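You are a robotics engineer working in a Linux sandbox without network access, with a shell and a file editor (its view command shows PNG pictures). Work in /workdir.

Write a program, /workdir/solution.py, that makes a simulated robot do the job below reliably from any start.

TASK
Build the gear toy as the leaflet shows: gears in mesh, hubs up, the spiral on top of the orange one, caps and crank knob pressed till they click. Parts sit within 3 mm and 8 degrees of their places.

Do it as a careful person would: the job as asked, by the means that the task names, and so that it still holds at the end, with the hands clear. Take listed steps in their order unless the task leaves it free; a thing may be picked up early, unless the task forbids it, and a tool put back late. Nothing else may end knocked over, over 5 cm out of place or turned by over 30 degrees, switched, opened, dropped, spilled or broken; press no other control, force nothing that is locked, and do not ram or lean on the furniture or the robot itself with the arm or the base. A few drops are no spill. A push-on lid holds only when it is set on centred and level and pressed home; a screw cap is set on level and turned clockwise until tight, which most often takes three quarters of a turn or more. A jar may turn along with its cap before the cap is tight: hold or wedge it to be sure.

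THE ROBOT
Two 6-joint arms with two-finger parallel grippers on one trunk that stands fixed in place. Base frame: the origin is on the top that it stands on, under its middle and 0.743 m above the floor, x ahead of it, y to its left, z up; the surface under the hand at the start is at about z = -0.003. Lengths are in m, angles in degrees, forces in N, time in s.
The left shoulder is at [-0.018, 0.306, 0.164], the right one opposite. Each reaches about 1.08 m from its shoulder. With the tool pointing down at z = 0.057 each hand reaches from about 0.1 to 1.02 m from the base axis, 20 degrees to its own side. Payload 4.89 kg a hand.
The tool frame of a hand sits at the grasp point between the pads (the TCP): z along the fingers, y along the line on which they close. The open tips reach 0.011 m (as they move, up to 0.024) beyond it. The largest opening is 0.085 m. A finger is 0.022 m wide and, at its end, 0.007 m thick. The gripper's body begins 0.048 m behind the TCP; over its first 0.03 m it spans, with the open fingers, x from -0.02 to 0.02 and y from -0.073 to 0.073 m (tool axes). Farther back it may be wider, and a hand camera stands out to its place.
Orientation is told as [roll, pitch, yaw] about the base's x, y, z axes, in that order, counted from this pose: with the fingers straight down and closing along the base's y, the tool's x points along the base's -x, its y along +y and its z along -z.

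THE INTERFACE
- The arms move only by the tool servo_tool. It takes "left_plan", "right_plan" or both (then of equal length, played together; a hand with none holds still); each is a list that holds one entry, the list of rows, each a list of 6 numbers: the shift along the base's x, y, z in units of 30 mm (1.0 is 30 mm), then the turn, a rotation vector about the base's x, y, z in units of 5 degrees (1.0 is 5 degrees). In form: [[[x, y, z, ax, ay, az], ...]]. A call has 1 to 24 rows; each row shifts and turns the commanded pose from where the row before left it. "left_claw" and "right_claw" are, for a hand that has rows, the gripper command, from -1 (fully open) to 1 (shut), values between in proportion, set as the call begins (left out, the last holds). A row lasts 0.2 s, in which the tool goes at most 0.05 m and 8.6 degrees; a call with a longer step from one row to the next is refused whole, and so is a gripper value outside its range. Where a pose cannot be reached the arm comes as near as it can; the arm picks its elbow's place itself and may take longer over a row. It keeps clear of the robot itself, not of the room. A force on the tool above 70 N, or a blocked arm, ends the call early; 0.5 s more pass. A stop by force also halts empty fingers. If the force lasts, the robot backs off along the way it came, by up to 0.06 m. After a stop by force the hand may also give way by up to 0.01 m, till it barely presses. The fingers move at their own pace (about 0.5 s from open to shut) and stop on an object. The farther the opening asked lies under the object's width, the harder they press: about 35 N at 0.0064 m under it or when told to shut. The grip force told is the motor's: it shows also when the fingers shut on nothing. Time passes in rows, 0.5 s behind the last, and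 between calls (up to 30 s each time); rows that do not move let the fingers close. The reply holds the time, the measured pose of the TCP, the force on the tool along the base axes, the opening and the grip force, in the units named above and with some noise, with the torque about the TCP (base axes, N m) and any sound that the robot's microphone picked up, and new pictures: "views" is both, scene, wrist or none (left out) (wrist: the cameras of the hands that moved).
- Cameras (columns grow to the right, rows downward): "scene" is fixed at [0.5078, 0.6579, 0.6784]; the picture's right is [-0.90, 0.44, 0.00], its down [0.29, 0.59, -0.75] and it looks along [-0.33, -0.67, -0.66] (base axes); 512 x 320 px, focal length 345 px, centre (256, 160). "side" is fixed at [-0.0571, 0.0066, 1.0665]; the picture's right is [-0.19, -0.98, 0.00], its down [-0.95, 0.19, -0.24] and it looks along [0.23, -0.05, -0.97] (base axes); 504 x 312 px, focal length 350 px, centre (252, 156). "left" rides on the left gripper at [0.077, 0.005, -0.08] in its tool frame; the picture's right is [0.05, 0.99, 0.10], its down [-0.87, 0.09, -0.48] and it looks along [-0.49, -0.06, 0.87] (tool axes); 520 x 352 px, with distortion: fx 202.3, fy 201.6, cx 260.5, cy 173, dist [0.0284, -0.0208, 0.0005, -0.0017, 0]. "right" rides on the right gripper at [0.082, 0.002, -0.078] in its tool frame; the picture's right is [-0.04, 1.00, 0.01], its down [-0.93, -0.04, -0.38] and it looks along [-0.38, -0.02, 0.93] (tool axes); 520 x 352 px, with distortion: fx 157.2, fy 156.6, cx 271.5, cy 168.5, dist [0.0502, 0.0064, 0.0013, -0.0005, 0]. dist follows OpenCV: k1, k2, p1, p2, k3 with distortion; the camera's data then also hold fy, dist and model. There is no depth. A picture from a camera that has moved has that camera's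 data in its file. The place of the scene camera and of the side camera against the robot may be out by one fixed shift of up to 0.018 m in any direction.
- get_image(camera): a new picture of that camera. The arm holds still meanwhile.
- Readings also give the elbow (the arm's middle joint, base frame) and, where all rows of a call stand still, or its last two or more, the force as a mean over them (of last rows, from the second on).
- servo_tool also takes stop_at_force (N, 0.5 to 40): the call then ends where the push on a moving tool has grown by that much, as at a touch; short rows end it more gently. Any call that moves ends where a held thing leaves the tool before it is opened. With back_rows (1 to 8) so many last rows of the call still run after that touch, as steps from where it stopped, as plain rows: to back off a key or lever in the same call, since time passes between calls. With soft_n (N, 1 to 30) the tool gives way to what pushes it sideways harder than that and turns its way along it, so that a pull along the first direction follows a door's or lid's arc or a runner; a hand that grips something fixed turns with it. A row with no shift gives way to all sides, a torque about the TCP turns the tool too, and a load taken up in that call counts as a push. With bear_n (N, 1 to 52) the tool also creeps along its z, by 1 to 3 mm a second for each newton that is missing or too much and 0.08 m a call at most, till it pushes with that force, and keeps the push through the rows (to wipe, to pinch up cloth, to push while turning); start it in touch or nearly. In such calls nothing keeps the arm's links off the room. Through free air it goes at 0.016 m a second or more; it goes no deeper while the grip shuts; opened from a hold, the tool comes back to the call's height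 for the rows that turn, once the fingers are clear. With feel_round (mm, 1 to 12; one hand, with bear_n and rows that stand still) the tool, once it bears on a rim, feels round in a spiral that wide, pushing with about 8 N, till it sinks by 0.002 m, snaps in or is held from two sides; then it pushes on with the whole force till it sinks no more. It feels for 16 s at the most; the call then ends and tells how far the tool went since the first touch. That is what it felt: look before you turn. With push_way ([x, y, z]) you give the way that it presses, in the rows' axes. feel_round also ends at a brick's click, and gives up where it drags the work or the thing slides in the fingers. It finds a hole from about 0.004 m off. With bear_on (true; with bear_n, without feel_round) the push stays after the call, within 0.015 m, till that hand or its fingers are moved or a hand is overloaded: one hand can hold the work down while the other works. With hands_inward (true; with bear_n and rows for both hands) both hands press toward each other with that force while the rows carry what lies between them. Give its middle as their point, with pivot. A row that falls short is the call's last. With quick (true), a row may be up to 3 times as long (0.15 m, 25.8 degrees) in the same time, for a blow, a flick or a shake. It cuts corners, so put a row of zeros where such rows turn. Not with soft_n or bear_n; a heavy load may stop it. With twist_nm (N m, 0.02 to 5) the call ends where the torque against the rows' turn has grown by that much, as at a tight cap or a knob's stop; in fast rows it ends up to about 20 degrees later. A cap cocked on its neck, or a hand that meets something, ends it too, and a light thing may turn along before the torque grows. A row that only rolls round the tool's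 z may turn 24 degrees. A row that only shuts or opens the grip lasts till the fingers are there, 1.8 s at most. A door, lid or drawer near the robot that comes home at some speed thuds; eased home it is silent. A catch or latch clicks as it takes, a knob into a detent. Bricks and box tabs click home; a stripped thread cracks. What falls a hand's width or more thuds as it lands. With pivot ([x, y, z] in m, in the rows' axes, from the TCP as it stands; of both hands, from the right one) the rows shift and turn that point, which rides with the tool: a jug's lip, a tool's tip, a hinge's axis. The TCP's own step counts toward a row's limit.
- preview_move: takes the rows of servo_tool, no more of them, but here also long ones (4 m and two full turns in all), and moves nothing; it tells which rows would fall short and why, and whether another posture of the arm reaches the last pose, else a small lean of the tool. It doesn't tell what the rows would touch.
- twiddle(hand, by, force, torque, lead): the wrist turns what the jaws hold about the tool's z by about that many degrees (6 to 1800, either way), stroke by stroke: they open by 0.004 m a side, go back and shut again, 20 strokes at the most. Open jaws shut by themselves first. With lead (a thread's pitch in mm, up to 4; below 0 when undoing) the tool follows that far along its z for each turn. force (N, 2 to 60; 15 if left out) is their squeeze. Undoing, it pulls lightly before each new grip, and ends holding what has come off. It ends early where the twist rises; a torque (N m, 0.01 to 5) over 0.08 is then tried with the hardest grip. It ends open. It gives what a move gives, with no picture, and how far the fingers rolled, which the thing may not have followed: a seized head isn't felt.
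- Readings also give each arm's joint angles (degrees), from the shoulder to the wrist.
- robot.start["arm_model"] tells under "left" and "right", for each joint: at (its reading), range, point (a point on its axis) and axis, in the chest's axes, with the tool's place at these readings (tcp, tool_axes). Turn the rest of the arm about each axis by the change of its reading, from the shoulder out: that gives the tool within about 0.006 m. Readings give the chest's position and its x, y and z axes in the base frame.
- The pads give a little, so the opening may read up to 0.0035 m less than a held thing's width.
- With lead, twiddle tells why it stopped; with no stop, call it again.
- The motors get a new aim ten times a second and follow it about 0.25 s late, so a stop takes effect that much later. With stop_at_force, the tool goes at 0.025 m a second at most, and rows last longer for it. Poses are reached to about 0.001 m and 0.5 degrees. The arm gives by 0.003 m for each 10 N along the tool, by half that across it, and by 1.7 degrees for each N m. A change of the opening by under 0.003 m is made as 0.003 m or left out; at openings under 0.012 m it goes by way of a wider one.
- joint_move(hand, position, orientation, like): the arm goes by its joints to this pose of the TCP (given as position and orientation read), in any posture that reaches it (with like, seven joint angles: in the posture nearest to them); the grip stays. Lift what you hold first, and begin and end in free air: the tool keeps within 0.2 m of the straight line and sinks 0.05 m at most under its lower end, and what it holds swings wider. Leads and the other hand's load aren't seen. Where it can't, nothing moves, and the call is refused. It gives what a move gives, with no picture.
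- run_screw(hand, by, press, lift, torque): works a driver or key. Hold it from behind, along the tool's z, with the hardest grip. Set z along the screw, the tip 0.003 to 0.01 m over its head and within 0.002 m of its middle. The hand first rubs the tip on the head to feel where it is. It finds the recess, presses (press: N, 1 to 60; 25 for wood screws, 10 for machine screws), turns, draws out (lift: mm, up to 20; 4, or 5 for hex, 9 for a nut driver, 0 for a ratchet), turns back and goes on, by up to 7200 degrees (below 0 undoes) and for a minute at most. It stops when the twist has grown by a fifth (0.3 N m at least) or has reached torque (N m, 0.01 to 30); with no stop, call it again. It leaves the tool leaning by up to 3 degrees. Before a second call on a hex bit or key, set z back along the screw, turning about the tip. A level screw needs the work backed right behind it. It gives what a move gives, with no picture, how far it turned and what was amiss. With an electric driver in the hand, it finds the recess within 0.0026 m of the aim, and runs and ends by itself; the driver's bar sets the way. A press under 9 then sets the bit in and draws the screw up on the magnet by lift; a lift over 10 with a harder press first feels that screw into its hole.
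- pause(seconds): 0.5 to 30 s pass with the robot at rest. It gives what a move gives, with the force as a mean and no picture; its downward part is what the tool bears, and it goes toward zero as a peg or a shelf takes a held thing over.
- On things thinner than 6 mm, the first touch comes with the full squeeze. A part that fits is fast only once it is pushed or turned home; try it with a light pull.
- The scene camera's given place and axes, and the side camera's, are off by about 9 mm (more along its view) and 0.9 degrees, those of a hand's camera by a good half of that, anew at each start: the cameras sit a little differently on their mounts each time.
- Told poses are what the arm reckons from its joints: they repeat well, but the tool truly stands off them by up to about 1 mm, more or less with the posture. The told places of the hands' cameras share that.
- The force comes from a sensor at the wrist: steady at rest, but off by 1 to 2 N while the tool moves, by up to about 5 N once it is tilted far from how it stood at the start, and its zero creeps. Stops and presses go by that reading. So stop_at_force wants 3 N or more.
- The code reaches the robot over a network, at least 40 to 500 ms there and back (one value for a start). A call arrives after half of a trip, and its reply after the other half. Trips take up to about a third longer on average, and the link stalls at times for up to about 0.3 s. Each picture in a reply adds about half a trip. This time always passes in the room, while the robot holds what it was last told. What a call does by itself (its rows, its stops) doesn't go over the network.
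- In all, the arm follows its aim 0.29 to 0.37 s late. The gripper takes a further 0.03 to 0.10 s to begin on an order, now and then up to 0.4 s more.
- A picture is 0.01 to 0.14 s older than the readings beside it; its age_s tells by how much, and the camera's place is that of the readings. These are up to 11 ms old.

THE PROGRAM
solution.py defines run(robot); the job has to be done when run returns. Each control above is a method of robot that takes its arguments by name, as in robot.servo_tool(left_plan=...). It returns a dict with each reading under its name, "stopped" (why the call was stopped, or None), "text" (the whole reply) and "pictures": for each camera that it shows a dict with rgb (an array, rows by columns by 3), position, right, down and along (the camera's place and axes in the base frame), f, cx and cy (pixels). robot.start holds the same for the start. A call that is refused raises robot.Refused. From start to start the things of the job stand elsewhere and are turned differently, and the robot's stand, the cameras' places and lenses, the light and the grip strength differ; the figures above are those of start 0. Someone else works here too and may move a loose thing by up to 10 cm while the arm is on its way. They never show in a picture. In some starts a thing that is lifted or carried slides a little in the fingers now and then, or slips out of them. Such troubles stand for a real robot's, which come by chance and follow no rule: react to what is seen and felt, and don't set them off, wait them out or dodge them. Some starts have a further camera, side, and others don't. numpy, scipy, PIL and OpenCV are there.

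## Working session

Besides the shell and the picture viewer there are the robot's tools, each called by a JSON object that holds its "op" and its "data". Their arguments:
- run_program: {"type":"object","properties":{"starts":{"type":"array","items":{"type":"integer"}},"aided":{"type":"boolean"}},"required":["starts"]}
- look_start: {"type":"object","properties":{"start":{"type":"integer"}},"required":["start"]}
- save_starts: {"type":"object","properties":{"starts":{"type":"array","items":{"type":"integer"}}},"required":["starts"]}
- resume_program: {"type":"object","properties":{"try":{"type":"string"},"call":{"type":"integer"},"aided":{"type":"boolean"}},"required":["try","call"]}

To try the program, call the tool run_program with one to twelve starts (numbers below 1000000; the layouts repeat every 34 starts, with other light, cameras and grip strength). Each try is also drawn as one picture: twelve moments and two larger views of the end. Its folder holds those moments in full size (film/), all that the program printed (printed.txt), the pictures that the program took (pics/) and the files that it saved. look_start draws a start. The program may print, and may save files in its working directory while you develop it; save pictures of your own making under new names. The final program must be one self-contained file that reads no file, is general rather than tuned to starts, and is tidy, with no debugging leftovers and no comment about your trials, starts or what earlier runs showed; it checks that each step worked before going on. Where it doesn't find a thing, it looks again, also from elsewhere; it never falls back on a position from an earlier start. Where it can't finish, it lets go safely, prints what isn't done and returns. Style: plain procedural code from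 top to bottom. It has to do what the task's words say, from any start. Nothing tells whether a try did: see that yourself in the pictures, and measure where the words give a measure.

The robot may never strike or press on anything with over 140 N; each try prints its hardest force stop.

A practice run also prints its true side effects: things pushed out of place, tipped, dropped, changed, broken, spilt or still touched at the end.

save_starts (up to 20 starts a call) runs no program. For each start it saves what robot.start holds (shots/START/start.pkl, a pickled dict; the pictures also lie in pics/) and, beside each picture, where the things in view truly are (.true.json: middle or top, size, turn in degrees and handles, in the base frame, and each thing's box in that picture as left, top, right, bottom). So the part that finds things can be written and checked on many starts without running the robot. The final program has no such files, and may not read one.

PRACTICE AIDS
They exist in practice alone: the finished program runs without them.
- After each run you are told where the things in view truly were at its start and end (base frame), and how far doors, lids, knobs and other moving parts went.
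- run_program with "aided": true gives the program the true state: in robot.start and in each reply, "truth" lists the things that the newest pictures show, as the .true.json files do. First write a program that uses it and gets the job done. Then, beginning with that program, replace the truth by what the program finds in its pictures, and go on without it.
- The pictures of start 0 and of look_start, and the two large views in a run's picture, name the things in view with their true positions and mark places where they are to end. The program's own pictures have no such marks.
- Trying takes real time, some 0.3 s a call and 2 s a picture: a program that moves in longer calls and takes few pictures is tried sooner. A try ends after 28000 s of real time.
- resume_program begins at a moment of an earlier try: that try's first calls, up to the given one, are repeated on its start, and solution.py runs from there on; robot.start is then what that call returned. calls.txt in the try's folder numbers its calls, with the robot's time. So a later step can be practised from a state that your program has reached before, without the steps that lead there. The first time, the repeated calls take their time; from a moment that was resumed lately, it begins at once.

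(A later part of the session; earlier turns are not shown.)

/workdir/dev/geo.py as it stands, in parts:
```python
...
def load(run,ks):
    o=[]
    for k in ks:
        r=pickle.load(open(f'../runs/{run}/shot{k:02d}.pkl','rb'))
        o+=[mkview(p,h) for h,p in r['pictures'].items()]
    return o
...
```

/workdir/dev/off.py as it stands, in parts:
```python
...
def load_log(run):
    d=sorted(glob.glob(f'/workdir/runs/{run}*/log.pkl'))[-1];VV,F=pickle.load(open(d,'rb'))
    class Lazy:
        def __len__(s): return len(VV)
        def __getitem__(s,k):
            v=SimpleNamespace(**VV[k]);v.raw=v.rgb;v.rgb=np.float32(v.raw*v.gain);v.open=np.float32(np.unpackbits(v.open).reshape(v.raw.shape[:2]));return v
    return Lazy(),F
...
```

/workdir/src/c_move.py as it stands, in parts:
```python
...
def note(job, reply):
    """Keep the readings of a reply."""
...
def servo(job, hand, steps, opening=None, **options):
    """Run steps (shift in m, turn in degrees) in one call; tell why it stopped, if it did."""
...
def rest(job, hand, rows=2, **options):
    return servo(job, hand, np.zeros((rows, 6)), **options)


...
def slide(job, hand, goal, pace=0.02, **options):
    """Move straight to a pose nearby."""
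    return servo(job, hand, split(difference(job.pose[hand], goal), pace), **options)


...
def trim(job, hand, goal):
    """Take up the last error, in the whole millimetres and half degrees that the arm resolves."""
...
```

```bash
cd /workdir; cat src/f_survey.py src/g_work.py dev/logtail.py dev/off.py dev/showfit.py dev/ed.py build.sh
```

```text
# ---------------------------------------------------------------- looking round

# Right-hand poses (x, y, z, yaw, lean) that see the table together with their mirror images.
LOOKOUTS = np.array([[0.4, -0.36, 0.3, 90, 15], [0.35, -0.35, 0.22, 90, 30], [0.3, -0.1, 0.3, 90, 15],
                     [0.35, -0.05, 0.3, 90, 30], [0.33, -0.12, 0.28, 0, 0]])
MOUNT_SPREADS = [0.004, 0.004, 0.004, 0.5, 0.5, 0.5]


def look_round(job, hands, scatter=0.0):
    """Pictures of the table from high up; with scatter, from somewhat other places."""
    views = []
    for hand in hands:
        park(job, OTHER[hand])
        side = MIRROR[hand][1]
        for x, y, z, yaw, lean in LOOKOUTS + job.random.normal(0, scatter, LOOKOUTS.shape) * [1, 1, 0, 600, 0]:
            pose = shifted(x, y * side, z) @ tool_down(yaw * side, lean)
            if clearance(job, hand, pose[None], 0.02, obstacles(job))[0] > 0:
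                travel(job, hand, pose, 0.02)
                views.append(look(job, hand))
    return views


def look_at(job, hand, target, yaw, lean, distance=0.21):
    """Picture of a point, taken as nearly from this direction as there is room for."""
    yaws, leans, extra = combinations(np.arange(-180, 180, 10), np.arange(-30, 41, 10), [0, 0.04, 0.08])
    poses = (shifted(*target) @ tool_down(yaws, leans) @ turned(y=-10) @ shifted(z=-distance - extra)
             @ turned(y=10) @ shifted(-0.08, 0, 0.078))
    misfit = np.abs(wrapped(yaws - yaw)) + 2 * np.abs(leans - lean) + 600 * extra
    misfit[clearance(job, hand, poses, 0.03, obstacles(job), floor=TRAVEL_FLOOR) < 0.008] = np.inf
    if not np.isfinite(misfit.min()):
        raise Setback("there is no room to look from")
    travel(job, hand, poses[misfit.argmin()], 0.02)
    return look(job, hand)


def hulls_of(job, parts):
    return [carried(part.pose, lathed([(radius + 0.001, bottom), (radius + 0.001, top + 0.001)]))
            for part in parts for radius, bottom, top in tiers(job, part.kind)]


def board_contours(job):
    return contours_of("board", [k for k, kind in enumerate(GEARS) if not named(job, kind).placed])


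def find_board(job, views):
    """Locate the board; the pattern of its axles, or where it was before, tells its two ends apart."""
    thickness = BOARD[2] * job.scale
    found = sightings(job, table_map(job, views, (-0.05, -0.5), (0.65, 0.5), 0.003, thickness), "board")
    if not found:
        raise Setback("the board was not found")
    covers = hulls_of(job, [part for part in job.parts if part.placed])
    spreads = [0.01, 0.01, 0.01, 0, 0, 3, 0.03] + 2 * MOUNT_SPREADS
    rough = fit(job, views, contours_of("board"), shifted(z=thickness) @ found[0].pose, spreads, (10, 6, 3))
    job.mount, job.scale = rough.mounts, rough.scale
    ways = [fit(job, views, board_contours(job), rough.pose @ turned(z=turn), spreads, (3, 2, 1.5), covers)
            for turn in (0, 180)]
    accept_calibration(job, max(ways, key=lambda way: way.quality))


def accept_calibration(job, result):
    if result.quality < 0.7:
        raise Setback("the board could not be measured")
    job.mount, job.scale, job.board = result.mounts, result.scale, result.pose
    job.table = job.board[2, 3] - BOARD[2] * job.scale


def calibrate(job):
    """Measure the board from all round with both hands, and with it how their cameras sit."""
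    views = []
    for hand in ("right", "left"):
        park(job, OTHER[hand])
        for yaw, lean, along in ((-60, 0, 0.04), (-10, 30, -0.04), (30, -20, 0.04), (80, 30, 0.0),
                                 (125, -10, -0.04), (170, 10, 0.04)):
            target = carried(job.board, np.array([[along, 0, 0]]))[0]
            views.append(look_at(job, hand, target, yaw * MIRROR[hand][1], lean))
    spreads = [0.005, 0.005, 0.005, 0, 0, 1, 0.02] + 2 * MOUNT_SPREADS
    accept_calibration(job, fit(job, views, board_contours(job), job.board, spreads))
    return views


def settle(job, views, sighting):
    """Measure a thing that was sighted on the table, trying each way round that it may lie."""
    kind, pose, spreads = sighting.kind, sighting.pose, [0.004, 0.004, 0.0003, 0, 0, 0]
    if kind in TEETH:
        starts, spreads[5] = pose @ turned(z=np.arange(3) * 120 / TEETH[kind]), 5
    elif kind == "knob":
        lying = shifted(-0.45 * KNOB_TOP * job.scale, 0, KNOB_RADIUS * job.scale) @ turned(y=90)
        starts, spreads = pose @ turned(z=[0, 180]) @ lying, [0.0003, 0.004, 0.004, 10, 0, 0]
    else:
        starts, spreads[5] = [pose], 10 * (kind == "block")
    lines = contours_of(kind)
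    plates = [lathed([(0.134, 0), (0.134, 0.012)], *plate[1][:2]) for plate in BASE_PLATES][:0]
    best = max((fit(job, views, lines[:3], start, spreads, covers=plates) for start in starts),
               key=lambda result: result.quality)
    if kind == "red":
        turns = best.pose @ turned(z=np.arange(20) * 18)
        spots = np.array([ring(r, PLATE_TOP, CRANK_ARM, count=12) for r in (0.002, 0.006)]) * job.scale
        light, weight = blend(job, views, carried(turns[:, None], spots))
        inner, outer = np.log(np.median(light.sum(-1), -1) + 0.01).T
        hole = np.argmax((outer - inner) * (weight.min((1, 2)) > 0.3))
        best = fit(job, views, lines, turns[hole], spreads, (2, 1.5), plates)
    return best


def find_parts(job, views):
    """Locate all parts that are not yet on the toy, and the block that stands among them."""
    chart = table_map(job, views, (-0.08, -0.74), (0.74, 0.74), 0.002, 0.01)
    on_board = solid_distance(carried(inverse(job.board), chart.points), box([*BOARD[:2] * job.scale, 1]))
    chart.seen &= on_board > 0.003
    wanted = [part for part in job.parts if not part.placed]
    block = SimpleNamespace(kind="block")
    found = []
    for kind in {part.kind for part in wanted + [block]}:
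        for sighting in sightings(job, chart, kind)[:8 if kind == "cap" else 3]:
            if sighting.score > 0.2:
                nearest = sorted(views, key=lambda view: -blend(job, [view], sighting.pose[:3, 3])[1])
                result = settle(job, nearest[:5], sighting)
                found.append((sighting.score * result.quality, kind, result.pose))
    taken = []
    for part in wanted + [block]:
        part.pose = None
    for score, kind, pose in sorted(found, key=lambda entry: -entry[0]):
        middle = carried(pose, UP[None] * 0.013)[0, :2]
        radius = length(footprint(kind)[0][:, :2]).min() * job.scale * (0.7 if kind in ("block", "knob") else 1)
        open_parts = [part for part in wanted + [block] if part.kind == kind and part.pose is None]
        if score > 0.15 and open_parts and all(length(middle - m) > 0.8 * (radius + r) for m, r in taken):
            open_parts[0].pose, open_parts[0].score = pose, score
            taken.append((middle, radius))
    job.block = block.pose
    return found


# ---------------------------------------------------------------- picking and placing

def lower(job, hand, depth, force=5.0, pace=0.002):
    """Go straight down till something is touched; tell whether that happened."""
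    return rise(job, hand, -depth, pace, stop_at_force=force) is not None


def find_near(job, views, part, reach):
    """Measure a loose part again, round where it was last seen."""
    middle = carried(part.pose, UP[None] * 0.013)[0, :2]
    margin = reach + length(footprint(part.kind)[0]).max() + 0.01
    chart = table_map(job, views, middle - margin, middle + margin, 0.001, 0.009)
    found = [s for s in sightings(job, chart, part.kind)
             if s.score > 0.15 and length(s.pose[:2, 3] - middle) < reach]
    results = [settle(job, views, sighting) for sighting in found[:2]]
    if not results or max(result.quality for result in results) < 0.4:
        raise Setback("the %s is not where it was" % part.name)
    part.pose = max(results, key=lambda result: result.quality).pose


def regrip_pose(job, part, pick):
    """The grip on a freshly measured part that is most like a planned one."""
    poses = grip_poses(job, part)
    return poses[length(difference(poses, pick)[:, 3:]).argmin()]


def measure_in_hand(job, hand, part, view):
    """Measure how a part sits in the fingers."""
    upright = job.in_hand[:3, :3].T @ np.diag([1.0, 1.0, 1.0])
    frame = view.tool @ shifted(*job.in_hand[:3, 3])
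    to_frame = inverse(frame) @ view.tool @ job.in_hand
    lines = [SimpleNamespace(points=carried(to_frame, line.points), tint=line.tint, solid=line.solid,
                             behind=[carried(to_frame, b) for b in line.behind]) for line in contours_of(part.kind)]
    result = fit(job, [view], lines, frame, [0.001, 0.0005, 0.0005, 0.5, 2, 2], (4, 2, 1.5))
    job.in_hand = inverse(view.tool) @ result.pose @ to_frame
    return result


def pick(job, part, plan):
    hand = plan.hand
    park(job, OTHER[hand], plan.parking)
    travel(job, hand, shifted(z=HOVER) @ plan.pick, plan.opening)
    views = [look(job, hand)]
    find_near(job, views, part, 0.008)
    slide(job, hand, shifted(z=0.025) @ regrip_pose(job, part, plan.pick))
    find_near(job, [look(job, hand)], part, 0.005)
    grip = regrip_pose(job, part, plan.pick)
    trim(job, hand, shifted(z=0.025) @ grip)
    if lower(job, hand, 0.025, pace=0.004):
        raise Setback("the fingers met something on the way to the " + part.name)
    rest(job, hand, 3, opening=0)
    if abs(job.width[hand] + 0.001 - grip_width(job, part.kind)) > 0.004:
        raise Setback("the fingers missed the " + part.name)
    job.in_hand = inverse(job.pose[hand]) @ part.pose
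    job.in_hand[1, 3] = 0
    job.held = SimpleNamespace(hand=hand, part=part, width=job.width[hand])
    rise(job, hand, HOVER, 0.015)
    part.pose = None
    measure_in_hand(job, hand, part, look(job, hand))


def tool_for(job, part, place):
    """The tool pose that seats the held part, as near a planned one as can be."""
    goals = seats(job, part)
    tools = goals @ inverse(job.in_hand)
    k = length(difference(tools, place)[:, 3:]).argmin()
    return tools[k], goals[k]


def check_board(job, views, part=None):
    covers = hulls_of(job, [p for p in job.parts if p.placed])
    if part is not None:
        covers += hulls_of(job, [SimpleNamespace(kind=part.kind, pose=views[0].tool @ job.in_hand)])
    result = fit(job, views, board_contours(job), job.board, [0.001, 0.001, 0, 0, 0, 0.3], (4, 2, 1.5), covers)
    job.board = result.pose
    return result


def place(job, part, plan):
    hand = plan.hand
    tool, seat = tool_for(job, part, plan.place)
    travel(job, hand, shifted(z=PLACE_HOVER) @ tool, load=load_spheres(job, part.kind, job.in_hand))
    view = look(job, hand)
    check_board(job, [view], part)
    tool, seat = tool_for(job, part, plan.place)
    if part.kind == "knob":
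        entry = PEG_LENGTH * job.scale
    else:
        entry = job.board[2, 3] + AXLE_HEIGHTS[part.axle] * job.scale - seat[2, 3]
    slide(job, hand, shifted(z=entry + 0.005) @ tool, 0.01)
    view = look(job, hand)
    keep = job.in_hand
    measure_in_hand(job, hand, part, view)
    if part.kind not in TEETH:
        job.in_hand = keep
    tool, seat = tool_for(job, part, plan.place)
    trim(job, hand, shifted(z=entry + 0.005) @ tool)
    for force in (5, 8, 12):
        lower(job, hand, job.pose[hand][2, 3] - tool[2, 3] + 0.003, force)
        if job.pose[hand][2, 3] - tool[2, 3] < 0.002:
            break
    rest(job, hand)
    print("   SEAT", part.name, (difference(tool, job.pose[hand]) * [1e3, 1e3, 1e3, 1, 1, 1]).round(2), job.reply[hand + "_ft_force"])
    if job.pose[hand][2, 3] - tool[2, 3] > entry - 0.002:
        rest(job, hand, 4, bear_n=10, feel_round=4, push_way=[0, 0, -1])
        print("   FELT", part.name, (difference(tool, job.pose[hand]) * [1e3, 1e3, 1e3, 1, 1, 1]).round(2), job.reply[hand + "_ft_force"])
    job.held = None
    rest(job, hand, opening=grip_width(job, part.kind) + 0.006)
    rise(job, hand, PLACE_HOVER)
    part.pose, part.placed = seat, True
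    view = look(job, hand)
    result = fit(job, [view], contours_of(part.kind), seat, [0.0005, 0.0005, 0.003, 0, 0, 4])
    if part.kind in TEETH:
        part.pose = seat @ turned(z=heading((inverse(seat) @ result.pose)[:, 0]))
    if part.kind in ("cap", "knob"):
        press(job, part, hand)


def press(job, part, hand):
    top = carried(part.pose, tiers(job, part.kind)[-1][2] * UP[None])[0]
    poses = shifted(*top) @ tool_down(np.arange(0, 360, 10), 0) @ shifted(z=-tip_reach(0))
    costs = approach_cost(job, hand, poses, 0, obstacles(job, [part.name]), PLACE_HOVER)
    costs += length(difference(poses, job.pose[hand])[:, 3:]) / 200
    tool = poses[costs.argmin()]
    travel(job, hand, shifted(z=0.035) @ tool, 0)
    slide(job, hand, shifted(z=0.012) @ tool, 0.01)
    trim(job, hand, shifted(z=0.012) @ tool)
    lower(job, hand, 0.016, 4, 0.001)
    for k in range(8):
        print("   PRESS", part.name, (difference(tool, job.pose[hand]) * [1e3, 1e3, 1e3, 1, 1, 1]).round(2), job.reply[hand + "_ft_force"])
        if job.reply[hand + "_ft_force"][2] > 48:
            break
        rise(job, hand, -0.002, 0.001)
    rise(job, hand, 0.055)
    look(job, hand)


def run(robot):
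    job = SimpleNamespace(
        robot=robot, random=np.random.default_rng(0), pose={}, width={}, parts=parts_list(),
        mount={hand: np.eye(4) for hand in MIRROR}, greys={hand: [] for hand in MIRROR},
        table=-0.003, scale=0.97, wall=shifted(y=UNSEEN_WALL_Y), leaflet=None, board=None, block=None, held=None)
    note(job, robot.start)
    for hand in MIRROR:
        slide(job, hand, shifted(-0.03, 0, max(0.03, 0.37 - job.pose[hand][2, 3])) @ job.pose[hand], 0.04)
    views = look_round(job, MIRROR)
    find_leaflet(job, views)
    find_wall(job, [view for view in views if view.hand == "right"])
    find_board(job, views)
    views += calibrate(job)
    find_parts(job, views)
    for part in job.parts:
        for attempt in range(3):
            try:
                plan = plan_transfer(job, part, seats(job, part), [part.axle])
                pick(job, part, plan)
                place(job, part, plan)
                break
            except Setback as setback:
                print("SETBACK", setback)
                rise(job, plan.hand, max(0.01, 0.12 - job.pose[plan.hand][2, 3]))
                find_parts(job, look_round(job, MIRROR))
    for hand in MIRROR:
        park(job, hand)


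# ======== development logging (not part of the final program)
import pickle as _pk, time as _tm, traceback as _tb
_L = SimpleNamespace(views=[], fits=[], calls=0, job=None, truth={}, seen=set(), ev=[])
np.set_printoptions(precision=2, suppress=True, linewidth=220)
_MM = np.array([1e3, 1e3, 1e3, 1, 1, 1])
def _state(job):
    return _pk.dumps({k: v for k, v in vars(job).items() if k not in ("robot", "reply", "views")})
_note = note
def note(job, reply):
    _L.job = job
    for t in reply.get("truth") or []:
        _L.truth.setdefault(t["name"], [])
    if reply.get("truth"): _L.last_truth = reply["truth"]
    return _note(job, reply)
_servo = servo
def servo(job, hand, steps, opening=None, **options):
    r = _servo(job, hand, steps, opening, **options)
    known = ("time_s", "left_", "right_", "chest", "left j", "right j")
    extra = [l for l in job.reply["text"].split("\n") if l and not l.startswith(known)]
    if extra or (set(options) - {"views"}) or opening == 0:
        print("    . %.0fs" % job.reply["time_s"], hand[0], options or "", job.pose[hand][:3, 3] * 1e3, "F", job.reply[hand + "_ft_force"], "w", job.width[hand], " / ".join(extra).replace("the force on the tool changed by as much as was asked; the commanded pose now lies on the row's line, as far along as the tool got", "touch")[:330])
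    return r
_view_from = view_from
def view_from(job, hand):
    v = _view_from(job, hand)
    v.id = len(_L.views)
    raw = job.reply["pictures"][hand]["rgb"]
    d = dict(vars(v)); d["rgb"] = raw; d["open"] = np.packbits(v.open > 0.5); d["gain"] = v.rgb.mean((0, 1)) / raw.mean((0, 1)); d["truth"] = job.reply.get("truth"); d["state"] = _state(job); d["t"] = job.reply["time_s"]
    d["who"] = [f.name for f in _tb.extract_stack()[-5:-1]]
    _L.views.append(d)
    return v
_fit = fit
def fit(job, views, lines, pose, spreads, *a, **k):
    r = _fit(job, views, lines, pose, spreads, *a, **k)
    who = [f.name for f in _tb.extract_stack()]
    if "find_parts" not in who:
        name = [w for w in who if not w.startswith("<")][-2]
        _L.fits.append(dict(who=name, views=[v.id for v in views], lines=lines, pose=pose, spreads=spreads, a=a, k=k, result=r, state=_state(job)))
        if name not in ("settle",):
            print("    fit#%d" % (len(_L.fits) - 1), name, "v%d" % views[-1].id, difference(pose, r.pose) * _MM, "q%.2f" % r.quality, np.array(r.by_line))
    return r
def _wrap(name, after=None):
    f = globals()[name]
    def g(job, *a, **k):
        t = _tm.process_time()
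        r = f(job, *a, **k)
        if after: print("  %s %.0fs (cpu %.1f)" % (name, job.reply["time_s"], _tm.process_time() - t), after(job, r, *a))
        return r
    globals()[name] = g
_yl = lambda T: (int(round(heading(T[:, 1]) - 90)), int(round(np.degrees(np.arcsin(T[2, 0])))))
_pp = lambda P: None if P is None else np.r_[P[:3, 3] * 1e3, heading(P[:, 0] if tilt_of(P) < 45 else P[:, 2])].round(1).tolist()
_wrap("plan_transfer", lambda job, r, part, *a: (part.name, r and (r.hand, _yl(r.pick), _yl(r.place), round(float(r.cost), 1), r.parking[0].item())))
_wrap("find_near", lambda job, r, views, part, *a: (part.name, _pp(part.pose)))
_wrap("find_parts", lambda job, r, *a: [(p.name, p.pose is not None and (round(float(p.score), 2), _pp(p.pose)[:2])) for p in job.parts if not p.placed] + [_pp(job.block)])
_wrap("calibrate", lambda job, r: (_pp(job.board), round(job.scale, 4), [difference(np.eye(4), m) * _MM for m in job.mount.values()], _pp(job.wall), _pp(job.leaflet.pose)))
_run = run
def run(robot):
    try:
        _run(robot)
    except Exception:
        print(_tb.format_exc()[-900:])
    _pk.dump((_L.views, _L.fits), open("log.pkl", "wb"))
    print("\n" * 3 + "END %.0fs cpu %.0f views %d" % (_L.job.reply["time_s"], _tm.process_time(), len(_L.views)))
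import sys,glob,time,os
from common import *
for f in sorted(glob.glob('/workdir/src/*.py')): exec(compile(open(f).read(),f,'exec'))
def mkjob():
    return SimpleNamespace(robot=None, pose={}, width={}, table=-0.005, scale=0.97, board=None, leaflet=None, block=None, parts=[], random=np.random.default_rng(0),mount={h:np.eye(4) for h in MIRROR},greys={h:[] for h in MIRROR},wall=shifted(y=UNSEEN_WALL_Y))
def survey_views(job,s):
    S=pickle.load(open(sorted(glob.glob(f'/workdir/runs/*_start{s}/survey.pkl'))[-1],'rb'));V=[]
    for r in S[1:]:
        note(job,r)
        for h in r['pictures']: V.append(view_from(job,h))
    return V
def tr(s,name): return [t for t in truth(s) if name in t['name']]
def u8(rgb): return (rgb*150).clip(0,255).astype(np.uint8)
def overlay(job,v,lines,pose,size=400,w=None):
    F=inverse(camera_of(job,v))@pose@np.diag([job.scale]*3+[1])
    U=np.concatenate([pixels_of(v,carried(F,trace(v,F,l)[0])) for l in lines]);Uc=np.clip(U,0,[520,352])
    c=np.round((Uc.max(0)+Uc.min(0))/2);w=w or int(np.ptp(Uc,axis=0).max()*.7+8)*2;z=size/w
    im=cv2.resize(cv2.getRectSubPix(u8(v.rgb+.15*(1-v.open[...,None])*np.float32([0,0,1])),(w,w),tuple(c+.5)),(size,size),interpolation=cv2.INTER_CUBIC)
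    for q in U: cv2.circle(im,tuple(((q-c-.5)*z+size/2-.5).round().astype(int)),0,(0,255,255))
    return im
WALLS={0:(-.602,-5.6),3:(-.547,-.5),5:(-.606,5.1),8:(-.59,.2),10:(-.574,6),13:(-.538,2),16:(-.523,2.5),17:(-.637,-.7),27:(-.689,4.1),31:(-.56,2.6)}
def truth_job(s):
    job=mkjob();L=tr(s,'leaflet')[0];B=tr(s,'board')[0];z=job.table=L['foot_top_z'][0];job.scale=B['size'][0]/BOARD[0]
    job.leaflet=SimpleNamespace(pose=shifted(*L['centre'][:2],z)@turned(z=L['yaw'])@shifted(y=-L['size'][1]/2),width=L['size'][0])
    job.board=shifted(*B['centre'][:2],z+BOARD[2]*job.scale)@turned(z=B['yaw']);y,a=WALLS.get(s%34,(min(-.53,L['centre'][1]-.63),0));job.wall=shifted(.32,y)@turned(z=a)
    job.parts=parts_list();caps=tr(s,'cap')
    for p in job.parts:
        t=(caps[p.axle:p.axle+1] if p.kind=='cap' else tr(s,p.kind))
        if not t: continue
        t=t[0];p.pose=shifted(*t['centre'][:2],z)@turned(z=t['yaw'])
        if p.kind=='knob': p.pose=p.pose@shifted(-.013*job.scale,0,KNOB_RADIUS*job.scale)@turned(y=90)
    for h in MIRROR: job.pose[h]=arm_shape(h,PARK_JOINTS)[0];job.width[h]=.03
    return job
def load_log(run):
    d=sorted(glob.glob(f'/workdir/runs/{run}*/log.pkl'))[-1];VV,F=pickle.load(open(d,'rb'))
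    class Lazy:
        def __len__(s): return len(VV)
        def __getitem__(s,k):
            v=SimpleNamespace(**VV[k]);v.raw=v.rgb;v.rgb=np.float32(v.raw*v.gain);v.open=np.float32(np.unpackbits(v.open).reshape(v.raw.shape[:2]));return v
    return Lazy(),F
def job_of(state): return SimpleNamespace(**pickle.loads(state))
from off import *
V,F=load_log(sys.argv[1]);ims=[];size=int(os.environ.get('SZ',320))
for a in sys.argv[2:]:
    if a[0]=='v': ims.append(cv2.resize(V[int(a[1:])].raw[:,84:436],(size,size)));cv2.putText(ims[-1],a,(3,12),0,.45,(255,255,0));continue
    for k in ([int(a)] if a.isdigit() else [k for k,f in enumerate(F) if f['who']==a]):
        f=F[k];job=job_of(f['state']);im=overlay(job,V[f['views'][-1]],f['lines'],f['result'].pose,size)
        cv2.putText(im,f"{k} {f['who']} v{f['views'][-1]} q{f['result'].quality:.2f}",(3,12),0,.45,(255,255,0));ims.append(im)
save('a.png',grid(ims,min(len(ims),1600//size)))
def sub(p,a,b):
    p=p if p.startswith('/') else '/workdir/src/'+p;s=open(p).read();assert a in s,(p,a);open(p,'w').write(s.replace(a,b))
def put(p,name,new):
    "replace a top-level function"
    import re
    p=p if p.startswith('/') else '/workdir/src/'+p;s=open(p).read();a=s.index('def '+name+'(');m=re.search(r'\n\n\n(?=\S)',s[a:]);b=a+m.start() if m else len(s)
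    new=new.strip('\n')
    open(p,'w').write((s[:a]+new+s[b:] if new else s[:a]+s[b+3:]).rstrip('\n')+'\n')
#!/bin/bash
cd /workdir
if [ "$1" = final ]; then cat src/*.py > solution.py; else cat src/*.py dev/logtail.py $2 > solution.py; fi
python -c "import solution" && wc -l solution.py
```

```bash
cd /workdir; grep -v "fit#\|find_near\|plan_tr" runs/012_start19/printed.txt | cut -c1-260 | awk '/PRESS/{c++; if(c%4!=1) next} {print}' | tail -n 75; python3 - <<E
import json
for t in json.load(open('/workdir/shots/24/pics/'+sorted(f for f in __import__('os').listdir('/workdir/shots/24/pics') if 'scene.true' in f)[0])):
    print(json.dumps(t)[:420])
E
```

```text
    . 234s l {'stop_at_force': 12} [303.3  18.7  50.1] F [-0.5, 1.2, 8.3] w 0.0288 
   SEAT orange [-0.34  0.14 -0.47 -0.11  0.04 -0.15] [-0.5, 0.9, 8.1]
    . 249s l {'stop_at_force': 5.0} [311.9 309.7  29.4] F [-0.4, 0.0, 0.3] w 0.0353 
    . 250s l  [311.8 309.6  29.6] F [0.4, -0.2, 0.5] w 0.0257 
    . 268s l {'stop_at_force': 5} [270.9 -17.9  49.7] F [0.2, 0.1, 0.5] w 0.0251 stopped in row 19 (left hand): touch
   SEAT green [ 0.39  0.34 -0.31 -0.06  0.26  0.17] [0.2, -0.1, 0.1]
    . 284s l {'stop_at_force': 5.0} [ 270.4 -348.2   17.5] F [0.5, 0.1, -0.1] w 0.0611 
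    . 286s l  [ 270.3 -348.1   17.7] F [0.8, -0.2, -0.3] w 0.0496 
    . 299s l {'stop_at_force': 5} [303.6  17.6  74.1] F [-0.2, 0.5, -0.1] w 0.0496 stopped in row 6 (left hand): touch
    . 302s l {'stop_at_force': 8} [304.3  17.4  59. ] F [0.0, 0.8, 1.0] w 0.0496 stopped in row 10 (left hand): touch
   SEAT disc [ 0.47  0.15  0.06 -0.07  0.02  0.01] [-0.1, 1.0, 0.9]
    . 319s l {'stop_at_force': 5.0} [155.6  29.8  19.4] F [0.2, 0.2, 0.3] w 0.0316 
    . 321s l  [155.6  29.8  19.3] F [0.2, -0.1, 0.3] w 0.0205 
    . 333s l {'stop_at_force': 5} [272.7 171.   62.5] F [0.6, 0.3, 1.3] w 0.0205 stopped in row 9 (left hand): touch
    . 334s l {'stop_at_force': 8} [272.6 171.   61.2] F [-0.2, -0.2, -1.7] w 0.0205 heard: snap / stopped in row 3 (left hand): touch
   SEAT cap of red [ 0.22 -0.39  1.29 -0.05  0.11  0.05] [-0.6, 0.0, -2.4]
    . 340s l  [272.6 170.7 109.8] F [0.5, -0.2, -0.1] w 0.0 
    . 346s l {'stop_at_force': 4} [272.8 171.3  74.6] F [0.3, 0.6, 0.7] w 0.0 stopped in row 14 (left hand): touch
   PRESS cap of red [ 0.06  0.2   0.43  0.03  0.22 -0.3 ] [0.3, 0.6, 0.7]
   PRESS cap of red [ 0.36  0.2   0.03  0.03  0.22 -0.3 ] [-6.1, 3.5, 23.9]
    . 376s r {'stop_at_force': 5.0} [ 456.1 -269.7   20.2] F [0.1, 0.2, 0.6] w 0.0316 
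    . 377s r  [ 456.1 -269.7   20.2] F [0.3, 0.1, 0.8] w 0.0205 
    . 391s r {'stop_at_force': 5} [313.1 107.5  68.5] F [0.3, 0.0, 0.1] w 0.0205 stopped in row 7 (right hand): touch
    . 392s r {'stop_at_force': 8} [313.  107.6  63.4] F [-0.6, -0.3, 2.2] w 0.0205 stopped in row 6 (right hand): touch
    . 394s r {'stop_at_force': 12} [312.6 107.7  62.2] F [0.4, -0.2, 1.5] w 0.0205 heard: snap / stopped in row 3 (right hand): touch
   SEAT cap of yellow [-0.77  0.5   1.1   0.13  0.05 -0.06] [0.2, -0.4, 1.4]
    . 400s r  [313.6 107.1 109.3] F [0.3, -0.4, 0.4] w 0.0 
    . 406s r {'stop_at_force': 4} [313.  107.8  74.7] F [0.0, -0.4, 1.0] w 0.0 stopped in row 15 (right hand): touch
   PRESS cap of yellow [-0.2   0.99  0.53 -0.21 -0.09  0.  ] [0.0, -0.4, 1.0]
   PRESS cap of yellow [-0.2   1.09  0.23 -0.27 -0.17  0.  ] [-3.3, -5.1, 19.6]
    . 437s l {'stop_at_force': 5.0} [429.  129.1  20. ] F [0.1, 0.3, 0.1] w 0.0319 
    . 438s l  [429.  129.1  20. ] F [0.0, 0.6, 0.4] w 0.0205 
    . 451s l {'stop_at_force': 5} [263.7  62.5  67.8] F [0.0, -0.2, 0.6] w 0.0205 stopped in row 6 (left hand): touch
    . 453s l {'stop_at_force': 8} [263.6  62.5  63. ] F [0.1, -0.6, 1.6] w 0.0205 stopped in row 6 (left hand): touch
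    . 454s l {'stop_at_force': 12} [263.7  62.4  61.8] F [0.2, -0.4, 0.8] w 0.0205 heard: snap / stopped in row 3 (left hand): touch
   SEAT cap of blue [ 0.24  0.13  1.32  0.12 -0.11 -0.2 ] [0.3, -0.4, 0.2]
    . 460s l  [263.7  62.7 108.9] F [-0.1, -0.1, 0.7] w 0.0 
    . 465s l {'stop_at_force': 4} [263.8  62.2  74.7] F [-0.2, 0.3, 0.8] w 0.0 stopped in row 15 (left hand): touch
   PRESS cap of blue [-0.01 -0.16  0.53  0.    0.   -0.3 ] [-0.2, 0.3, 0.8]
   PRESS cap of blue [ 0.19 -0.36  0.23  0.    0.   -0.3 ] [-4.5, 4.7, 22.6]
    . 497s l {'stop_at_force': 5.0} [105.7  98.1  20.9] F [0.2, 0.1, 0.4] w 0.0319 
    . 499s l  [105.6  98.1  20.9] F [0.2, -0.3, 0.2] w 0.0208 
    . 511s l {'stop_at_force': 5} [305.   17.5  73. ] F [0.5, 0.0, 1.4] w 0.0208 stopped in row 8 (left hand): touch
    . 512s l {'stop_at_force': 8} [305.2  17.4  73. ] F [0.3, 0.1, 1.6] w 0.0208 stopped in row 3 (left hand): touch
    . 513s l {'stop_at_force': 12} [305.   17.7  71.8] F [0.7, 0.1, 1.2] w 0.0208 heard: snap / stopped in row 3 (left hand): touch
   SEAT cap of orange [ 0.12  0.43  0.9   0.1  -0.02  0.26] [0.5, 0.4, 0.6]
    . 519s l  [304.8  17.5 118.2] F [0.4, -0.3, -0.1] w 0.0 
    . 525s l {'stop_at_force': 4} [304.5  17.1  83.9] F [0.2, -0.2, 0.8] w 0.0 stopped in row 15 (left hand): touch
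   PRESS cap of orange [-0.15 -0.45  0.72  0.14  0.01 -0.1 ] [0.2, -0.2, 0.8]
   PRESS cap of orange [ 0.15 -0.65  0.42  0.22 -0.05 -0.1 ] [-3.8, 4.1, 21.5]
    . 549s l {'stop_at_force': 5.0} [355.8 461.3  20.6] F [0.4, 0.0, -0.1] w 0.0319 
    . 551s l  [355.9 461.4  20.5] F [0.4, 0.1, 0.4] w 0.0205 
    . 564s l {'stop_at_force': 5} [270.6 -19.2  68.1] F [-0.1, -0.1, -0.1] w 0.0205 stopped in row 6 (left hand): touch
    . 566s l {'stop_at_force': 8} [270.4 -19.   62.5] F [0.8, 0.6, -1.8] w 0.0205 heard: snap / stopped in row 5 (left hand): touch
   SEAT cap of green [0.07 0.53 1.16 0.16 0.21 0.21] [0.4, 1.0, -2.5]
    . 572s l  [269.8 -19.5 109.2] F [0.2, 0.0, 0.3] w 0.0 
    . 578s l {'stop_at_force': 4} [269.9 -19.1  74.6] F [0.2, 0.2, 0.6] w 0.0 stopped in row 14 (left hand): touch
   PRESS cap of green [ 0.06  0.04  0.43 -0.22  0.05  0.3 ] [0.2, 0.2, 0.6]
   PRESS cap of green [ 0.26 -0.06  0.13 -0.22  0.05  0.3 ] [-3.2, 4.6, 21.2]
    . 604s l {'stop_at_force': 5.0} [398.8 226.8  21.6] F [0.1, 0.5, -0.1] w 0.0279 
    . 606s l  [398.8 226.8  21.7] F [0.3, 0.5, -0.5] w 0.0167 
    . 620s l {'stop_at_force': 5} [260.1 125.8  61.4] F [1.2, -1.1, 2.6] w 0.0167 stopped in row 6 (left hand): touch
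    . 621s l {'stop_at_force': 8} [259.9 125.7  61.3] F [1.2, -0.7, 1.8] w 0.0167 stopped in row 3 (left hand): touch
    . 622s l {'stop_at_force': 12} [259.8 125.5  61.2] F [1.5, -1.1, 1.0] w 0.0167 stopped in row 4 (left hand): touch
   SEAT knob [-0.03 -0.35  5.52  0.17 -0.1   0.26] [2.0, -0.7, 1.3]
    . 627s l {'bear_n': 10, 'feel_round': 4, 'push_way': [0, 0, -1]} [259.3 124.6  54.5] F [1.2, -0.9, 2.4] w 0.0167 the left tool went since the first touch: [-0.0004, -0.0004, -0.0051] / heard: snap / stopped in row 4 (left hand): it sank and bears again, or
   FELT knob [-0.63 -1.25 -1.28  0.56 -0.82  0.73] [1.2, -0.9, 2.4]
    . 634s l  [273.8 138.6 117.5] F [-0.2, 0.3, -0.4] w 0.0 
    . 639s l {'stop_at_force': 4} [273.9 138.6  81.7] F [0.4, 0.1, 1.1] w 0.0 stopped in row 14 (left hand): touch
   PRESS knob [ 0.11  0.29 -0.38 -0.06 -0.21  0.3 ] [0.4, 0.1, 1.1]
   PRESS knob [ 0.31 -0.11 -0.68  0.04 -0.2   0.3 ] [-4.7, 3.9, 23.3]



END 654s cpu 62 views 100
"time_s"
"things"
```

```bash
cd /workdir; python3 - <<E
import json,os
for t in json.load(open('/workdir/shots/24/pics/'+sorted(f for f in os.listdir('/workdir/shots/24/pics') if 'scene.true' in f)[0]))['things']:
    print(json.dumps(t)[:520])
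E
ls runs/012_start24 runs/012_start24/film; cat dev/common.py; cd dev; SZ=400 python3 showfit.py 012_start24 v73 v74 v75 v76 v108 v109 v110 v111 v67 v68 v69 v96
```

```text
{"name": "gear board", "centre": [0.317, 0.032, 0.024], "size": [0.297, 0.147, 0.059], "yaw": -88.0, "tilt": 0, "foot_top_z": [-0.005, 0.053], "box": [176, 104, 236, 191]}
{"name": "red gear", "centre": [0.378, -0.248, 0.005], "size": [0.107, 0.107, 0.021], "yaw": 11.0, "tilt": 0, "foot_top_z": [-0.005, 0.015], "box": [167, 73, 201, 96]}
{"name": "yellow gear", "centre": [0.411, 0.419, 0.005], "size": [0.057, 0.055, 0.021], "yaw": -174.0, "tilt": 0, "foot_top_z": [-0.005, 0.015], "box": [144, 269, 174, 299]}
{"name": "blue gear", "centre": [0.147, 0.303, 0.005], "size": [0.087, 0.087, 0.021], "yaw": 176.0, "tilt": 0, "foot_top_z": [-0.005, 0.015], "box": [261, 206, 299, 240]}
{"name": "orange gear", "centre": [0.153, 0.1, 0.005], "size": [0.048, 0.048, 0.021], "yaw": 19.0, "tilt": 0, "foot_top_z": [-0.005, 0.015], "box": [258, 150, 276, 166]}
{"name": "green gear", "centre": [0.335, -0.403, 0.005], "size": [0.067, 0.067, 0.021], "yaw": 79.0, "tilt": 0, "foot_top_z": [-0.005, 0.015], "box": [188, 51, 207, 64]}
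{"name": "spiral disc", "centre": [0.065, -0.275, -0.001], "size": [0.05, 0.05, 0.009], "yaw": -6.0, "tilt": 0, "foot_top_z": [-0.005, 0.003], "box": [272, 69, 286, 79]}
{"name": "axle cap", "centre": [0.473, -0.194, 0.002], "size": [0.021, 0.021, 0.015], "yaw": 141.0, "tilt": 0, "foot_top_z": [-0.005, 0.009], "box": [149, 92, 157, 100]}
{"name": "axle cap", "centre": [0.364, 0.31, 0.002], "size": [0.021, 0.021, 0.015], "yaw": -108.0, "tilt": 0, "foot_top_z": [-0.005, 0.009], "box": [179, 229, 189, 240]}
{"name": "axle cap", "centre": [0.42, -0.024, 0.002], "size": [0.021, 0.021, 0.015], "yaw": -15.0, "tilt": 0, "foot_top_z": [-0.005, 0.009], "box": [163, 128, 171, 137]}
{"name": "axle cap", "centre": [0.201, -0.043, 0.002], "size": [0.021, 0.021, 0.015], "yaw": 79.0, "tilt": 0, "foot_top_z": [-0.005, 0.009], "box": [240, 119, 248, 127]}
{"name": "axle cap", "centre": [0.212, -0.198, 0.002], "size": [0.021, 0.021, 0.015], "yaw": 130.0, "tilt": 0, "foot_top_z": [-0.005, 0.009], "box": [233, 87, 240, 94]}
{"name": "crank knob", "centre": [0.398, -0.164, 0.003], "size": [0.017, 0.017, 0.041], "yaw": 32.0, "tilt": 90, "foot_top_z": [-0.005, 0.011], "box": [170, 96, 183, 105]}
{"name": "gear toy leaflet", "centre": [0.593, 0.03, 0.137], "size": [0.451, 0.207, 0.285], "yaw": -87.0, "tilt": 0, "foot_top_z": [-0.005, 0.28], "box": [0, 30, 144, 229]}
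runs/012_start24:
calls.txt
film
film.png
log.pkl
pics
printed.txt
solution.py

runs/012_start24/film:
00_0s.png
01_28s.png
02_54s.png
03_95s.png
04_137s.png
05_173s.png
06_217s.png
07_270s.png
08_337s.png
09_467s.png
10_578s.png
11_697s.png
import json,glob,pickle,numpy as np,cv2
np.set_printoptions(precision=4,suppress=True,linewidth=200)
def truth(s):
    T={}
    for k in range(s%34,400,34):
      for f in glob.glob(f'/workdir/shots/{k}/pics/*.true.json'):
        for t in json.load(open(f))['things']:
            T[(t['name'],tuple(t['centre']))]=t
    return list(T.values())
def start(s): return pickle.load(open(f'/workdir/shots/{s}/start.pkl','rb'))
def proj(p,X):
    d=(X-p['position'])@np.array([p['right'],p['down'],p['along']]).T
    x=d[...,0]/d[...,2];y=d[...,1]/d[...,2]
    if 'dist' in p:
        k1,k2,p1,p2,k3=p['dist'];r2=x*x+y*y;g=1+k1*r2+k2*r2*r2+k3*r2**3
        x,y=x*g+2*p1*x*y+p2*(r2+2*x*x),y*g+p1*(r2+2*y*y)+2*p2*x*y
    return np.stack([p['f']*x+p['cx'],p.get('fy',p['f'])*y+p['cy']],-1)
def grid(ims,cols):
    h=max(i.shape[0] for i in ims);w=max(i.shape[1] for i in ims)
    W=np.zeros((h*((len(ims)+cols-1)//cols),w*cols,3),np.uint8)
    for k,i in enumerate(ims): W[k//cols*h:k//cols*h+i.shape[0],k%cols*w:k%cols*w+i.shape[1]]=i
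    return W
def save(n,im): cv2.imwrite('/workdir/dev/'+n,np.ascontiguousarray(im[...,::-1]))
```

View /workdir/dev/a.png

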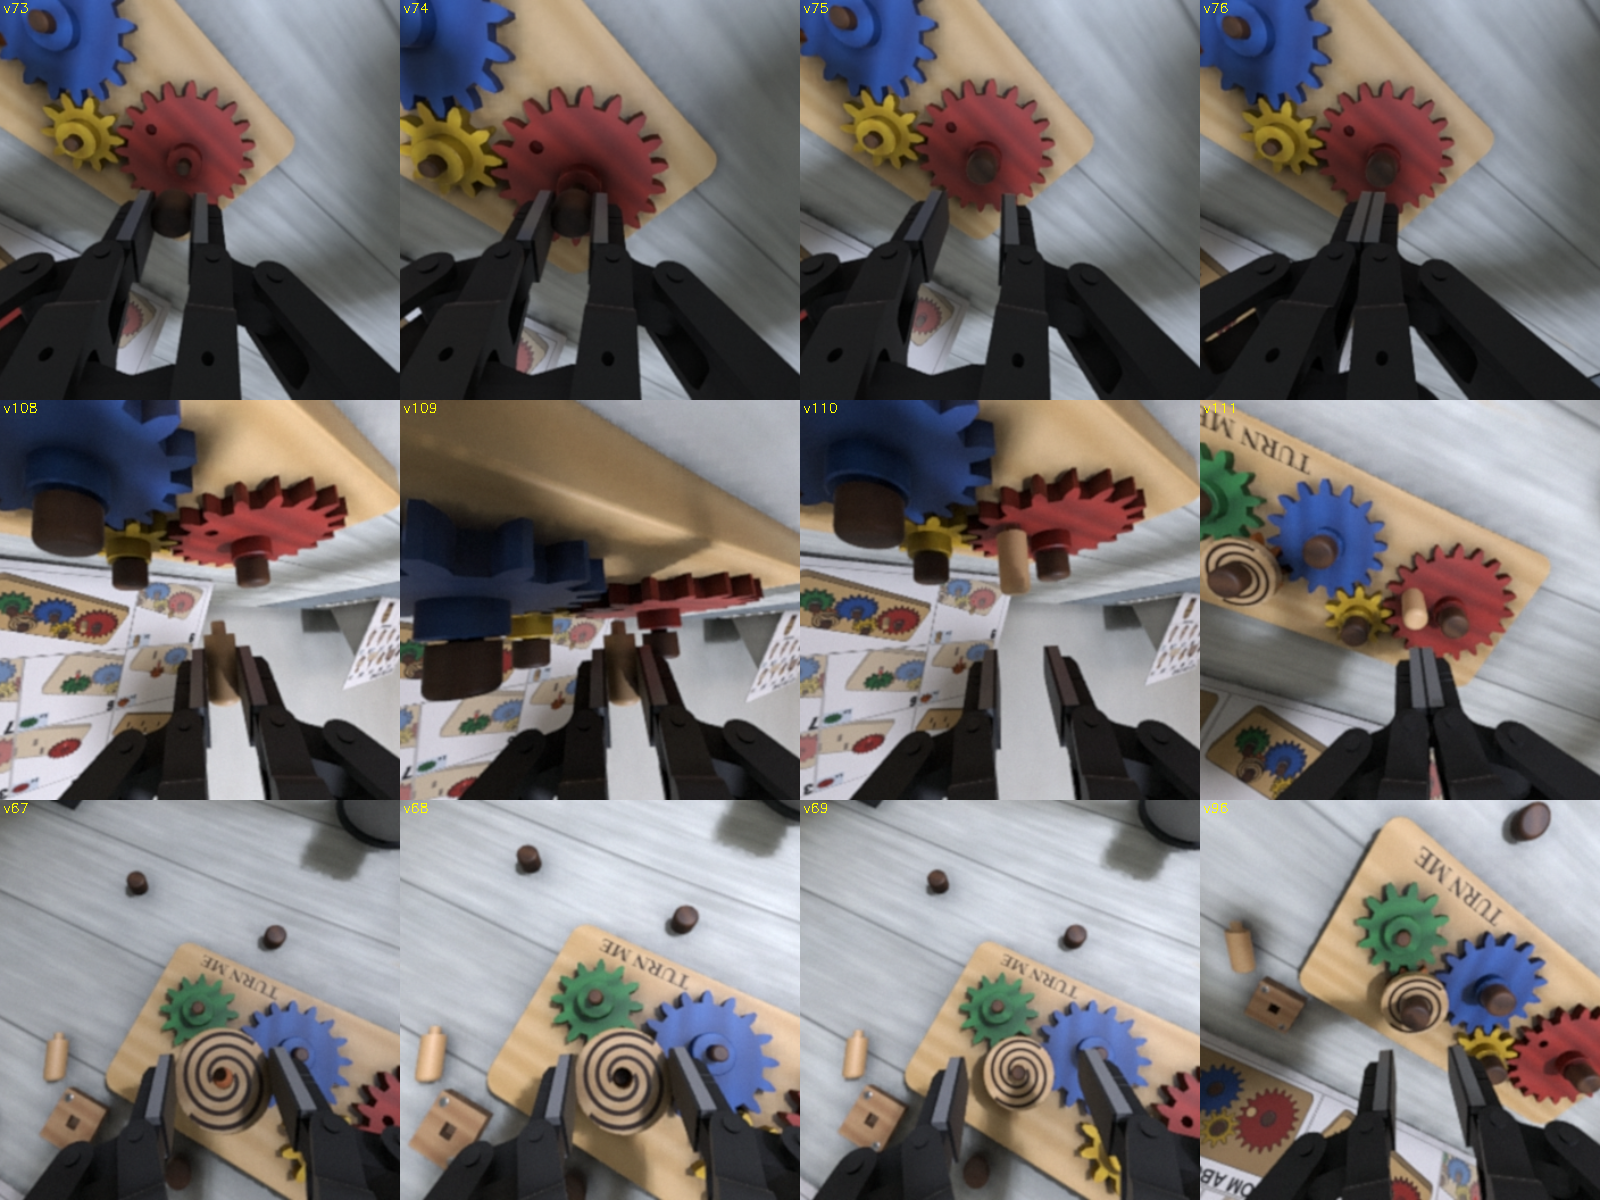

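```bash
cd /workdir; grep -n "42[0-6]\.\| 47[01]\." runs/012_start24/calls.txt | cut -c1-170 | head -20; cd dev; python3 - <<E
from off import *
V,F=load_log('012_start24')
for k in (73,75,76,83,111):
    print(k,V[k].t,[(t['name'][:6],t['centre'],t['tilt'],t['foot_top_z']) for t in V[k].truth if t['centre'][2]>.02 and 'leaf' not in t['name']])
E
```

```text
279:279 420.7 s servo_tool
280:280 421.8 s servo_tool
281:281 422.9 s servo_tool
282:282 423.9 s servo_tool
283:283 425.2 s servo_tool
284:284 426.2 s servo_tool
317:317 470.4 s servo_tool
318:318 471.6 s servo_tool
73 397.7 [('gear b', [0.317, 0.032, 0.024], 0, [-0.005, 0.053]), ('red ge', [0.308, 0.119, 0.025], 0, [0.014, 0.035]), ('yellow', [0.348, 0.055, 0.025], 0, [0.014, 0.035]), ('blue g', [0.299, 0.012, 0.025], 0, [0.014, 0.035]), ('orange', [0.339, -0.033, 0.025], 0, [0.014, 0.035]), ('green ', [0.305, -0.069, 0.025], 0, [0.014, 0.035]), ('spiral', [0.34, -0.032, 0.04], 0, [0.035, 0.044]), ('axle c', [0.307, 0.118, 0.098], 0, [0.091, 0.106])]
75 409.8 [('gear b', [0.317, 0.032, 0.024], 0, [-0.005, 0.053]), ('red ge', [0.308, 0.119, 0.025], 0, [0.014, 0.035]), ('yellow', [0.348, 0.055, 0.025], 0, [0.014, 0.035]), ('blue g', [0.299, 0.012, 0.025], 0, [0.014, 0.035]), ('orange', [0.339, -0.033, 0.025], 0, [0.014, 0.035]), ('green ', [0.305, -0.069, 0.025], 0, [0.014, 0.035]), ('spiral', [0.34, -0.032, 0.04], 0, [0.035, 0.044]), ('axle c', [0.308, 0.119, 0.045], 0, [0.037, 0.052])]
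76 426.2 [('gear b', [0.317, 0.032, 0.024], 0, [-0.005, 0.053]), ('red ge', [0.308, 0.119, 0.025], 0, [0.014, 0.035]), ('yellow', [0.348, 0.055, 0.025], 0, [0.014, 0.035]), ('blue g', [0.3, 0.012, 0.025], 0, [0.014, 0.035]), ('orange', [0.34, -0.033, 0.025], 0, [0.014, 0.035]), ('green ', [0.305, -0.069, 0.025], 0, [0.014, 0.035]), ('spiral', [0.34, -0.032, 0.04], 0, [0.035, 0.044]), ('axle c', [0.308, 0.119, 0.045], 0, [0.037, 0.052])]
83 472.7 [('gear b', [0.317, 0.032, 0.024], 0, [-0.005, 0.053]), ('red ge', [0.308, 0.119, 0.025], 0, [0.014, 0.035]), ('yellow', [0.348, 0.055, 0.025], 0, [0.014, 0.035]), ('blue g', [0.3, 0.012, 0.025], 0, [0.014, 0.035]), ('orange', [0.34, -0.033, 0.025], 0, [0.014, 0.035]), ('green ', [0.305, -0.069, 0.025], 0, [0.014, 0.035]), ('spiral', [0.34, -0.033, 0.04], 0, [0.035, 0.044]), ('axle c', [0.308, 0.119, 0.045], 0, [0.037, 0.052]), ('axle c', [0.348, 0.055, 0.044], 0, [0.036, 0.051])]
111 693.3 [('gear b', [0.317, 0.032, 0.024], 0, [-0.005, 0.053]), ('red ge', [0.308, 0.119, 0.025], 0, [0.014, 0.035]), ('yellow', [0.348, 0.055, 0.025], 0, [0.014, 0.035]), ('blue g', [0.299, 0.012, 0.025], 0, [0.014, 0.035]), ('orange', [0.339, -0.033, 0.025], 0, [0.014, 0.035]), ('green ', [0.304, -0.069, 0.025], 0, [0.014, 0.035]), ('spiral', [0.339, -0.033, 0.04], 0, [0.035, 0.044]), ('axle c', [0.299, 0.012, 0.044], 0, [0.036, 0.051]), ('axle c', [0.308, 0.119, 0.045], 0, [0.037, 0.052]), ('axle c', [0.347, 0.055, 0.044], 0, [0.036, 0.051]), ('axle c', [0.304, -0.069, 0.044], 0, [0.036, 0.051]), ('axle c', [0.339, -0.033, 0.053], 0, [0.045, 0.06]), ('crank ', [0.31, 0.087, 0.041], 2, [0.021, 0.062])]
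```

```bash
cd /workdir; cat > dev/x_pull.py <<'E'

def run(robot):
    job = SimpleNamespace(robot=robot, pose={}, width={}, held=None)
    note(job, robot.start)
    h = "left"
    rest(job, h, opening=0.031)
    def show(tag):
        print(tag, job.pose[h][:3, 3] * 1e3, job.reply[h + "_ft_force"], job.width[h])
    def grip(z):
        g = job.pose[h].copy(); g[:3, 3] = [0.3082, 0.1192, z]
        slide(job, h, g, 0.01); trim(job, h, g)
        rest(job, h, 3, opening=0); rest(job, h); show("gripped")
    grip(0.0616)
    for k in range(5):
        servo(job, h, [[0, 0, 0.001, 0, 0, 0], [0] * 6, [0] * 6]); show("pull")
    rest(job, h, 6, bear_n=15, push_way=[0, 0, -1]); show("bear15"); print(job.reply["text"])
    rest(job, h, 6, bear_n=30, push_way=[0, 0, -1]); show("bear30")
    rest(job, h); show("rest")
    for k in range(9):
        servo(job, h, [[0, 0, 0.001, 0, 0, 0], [0] * 6, [0] * 6]); show("pull")
E
./build.sh dev dev/x_pull.py
```

```text
1400 solution.py
```

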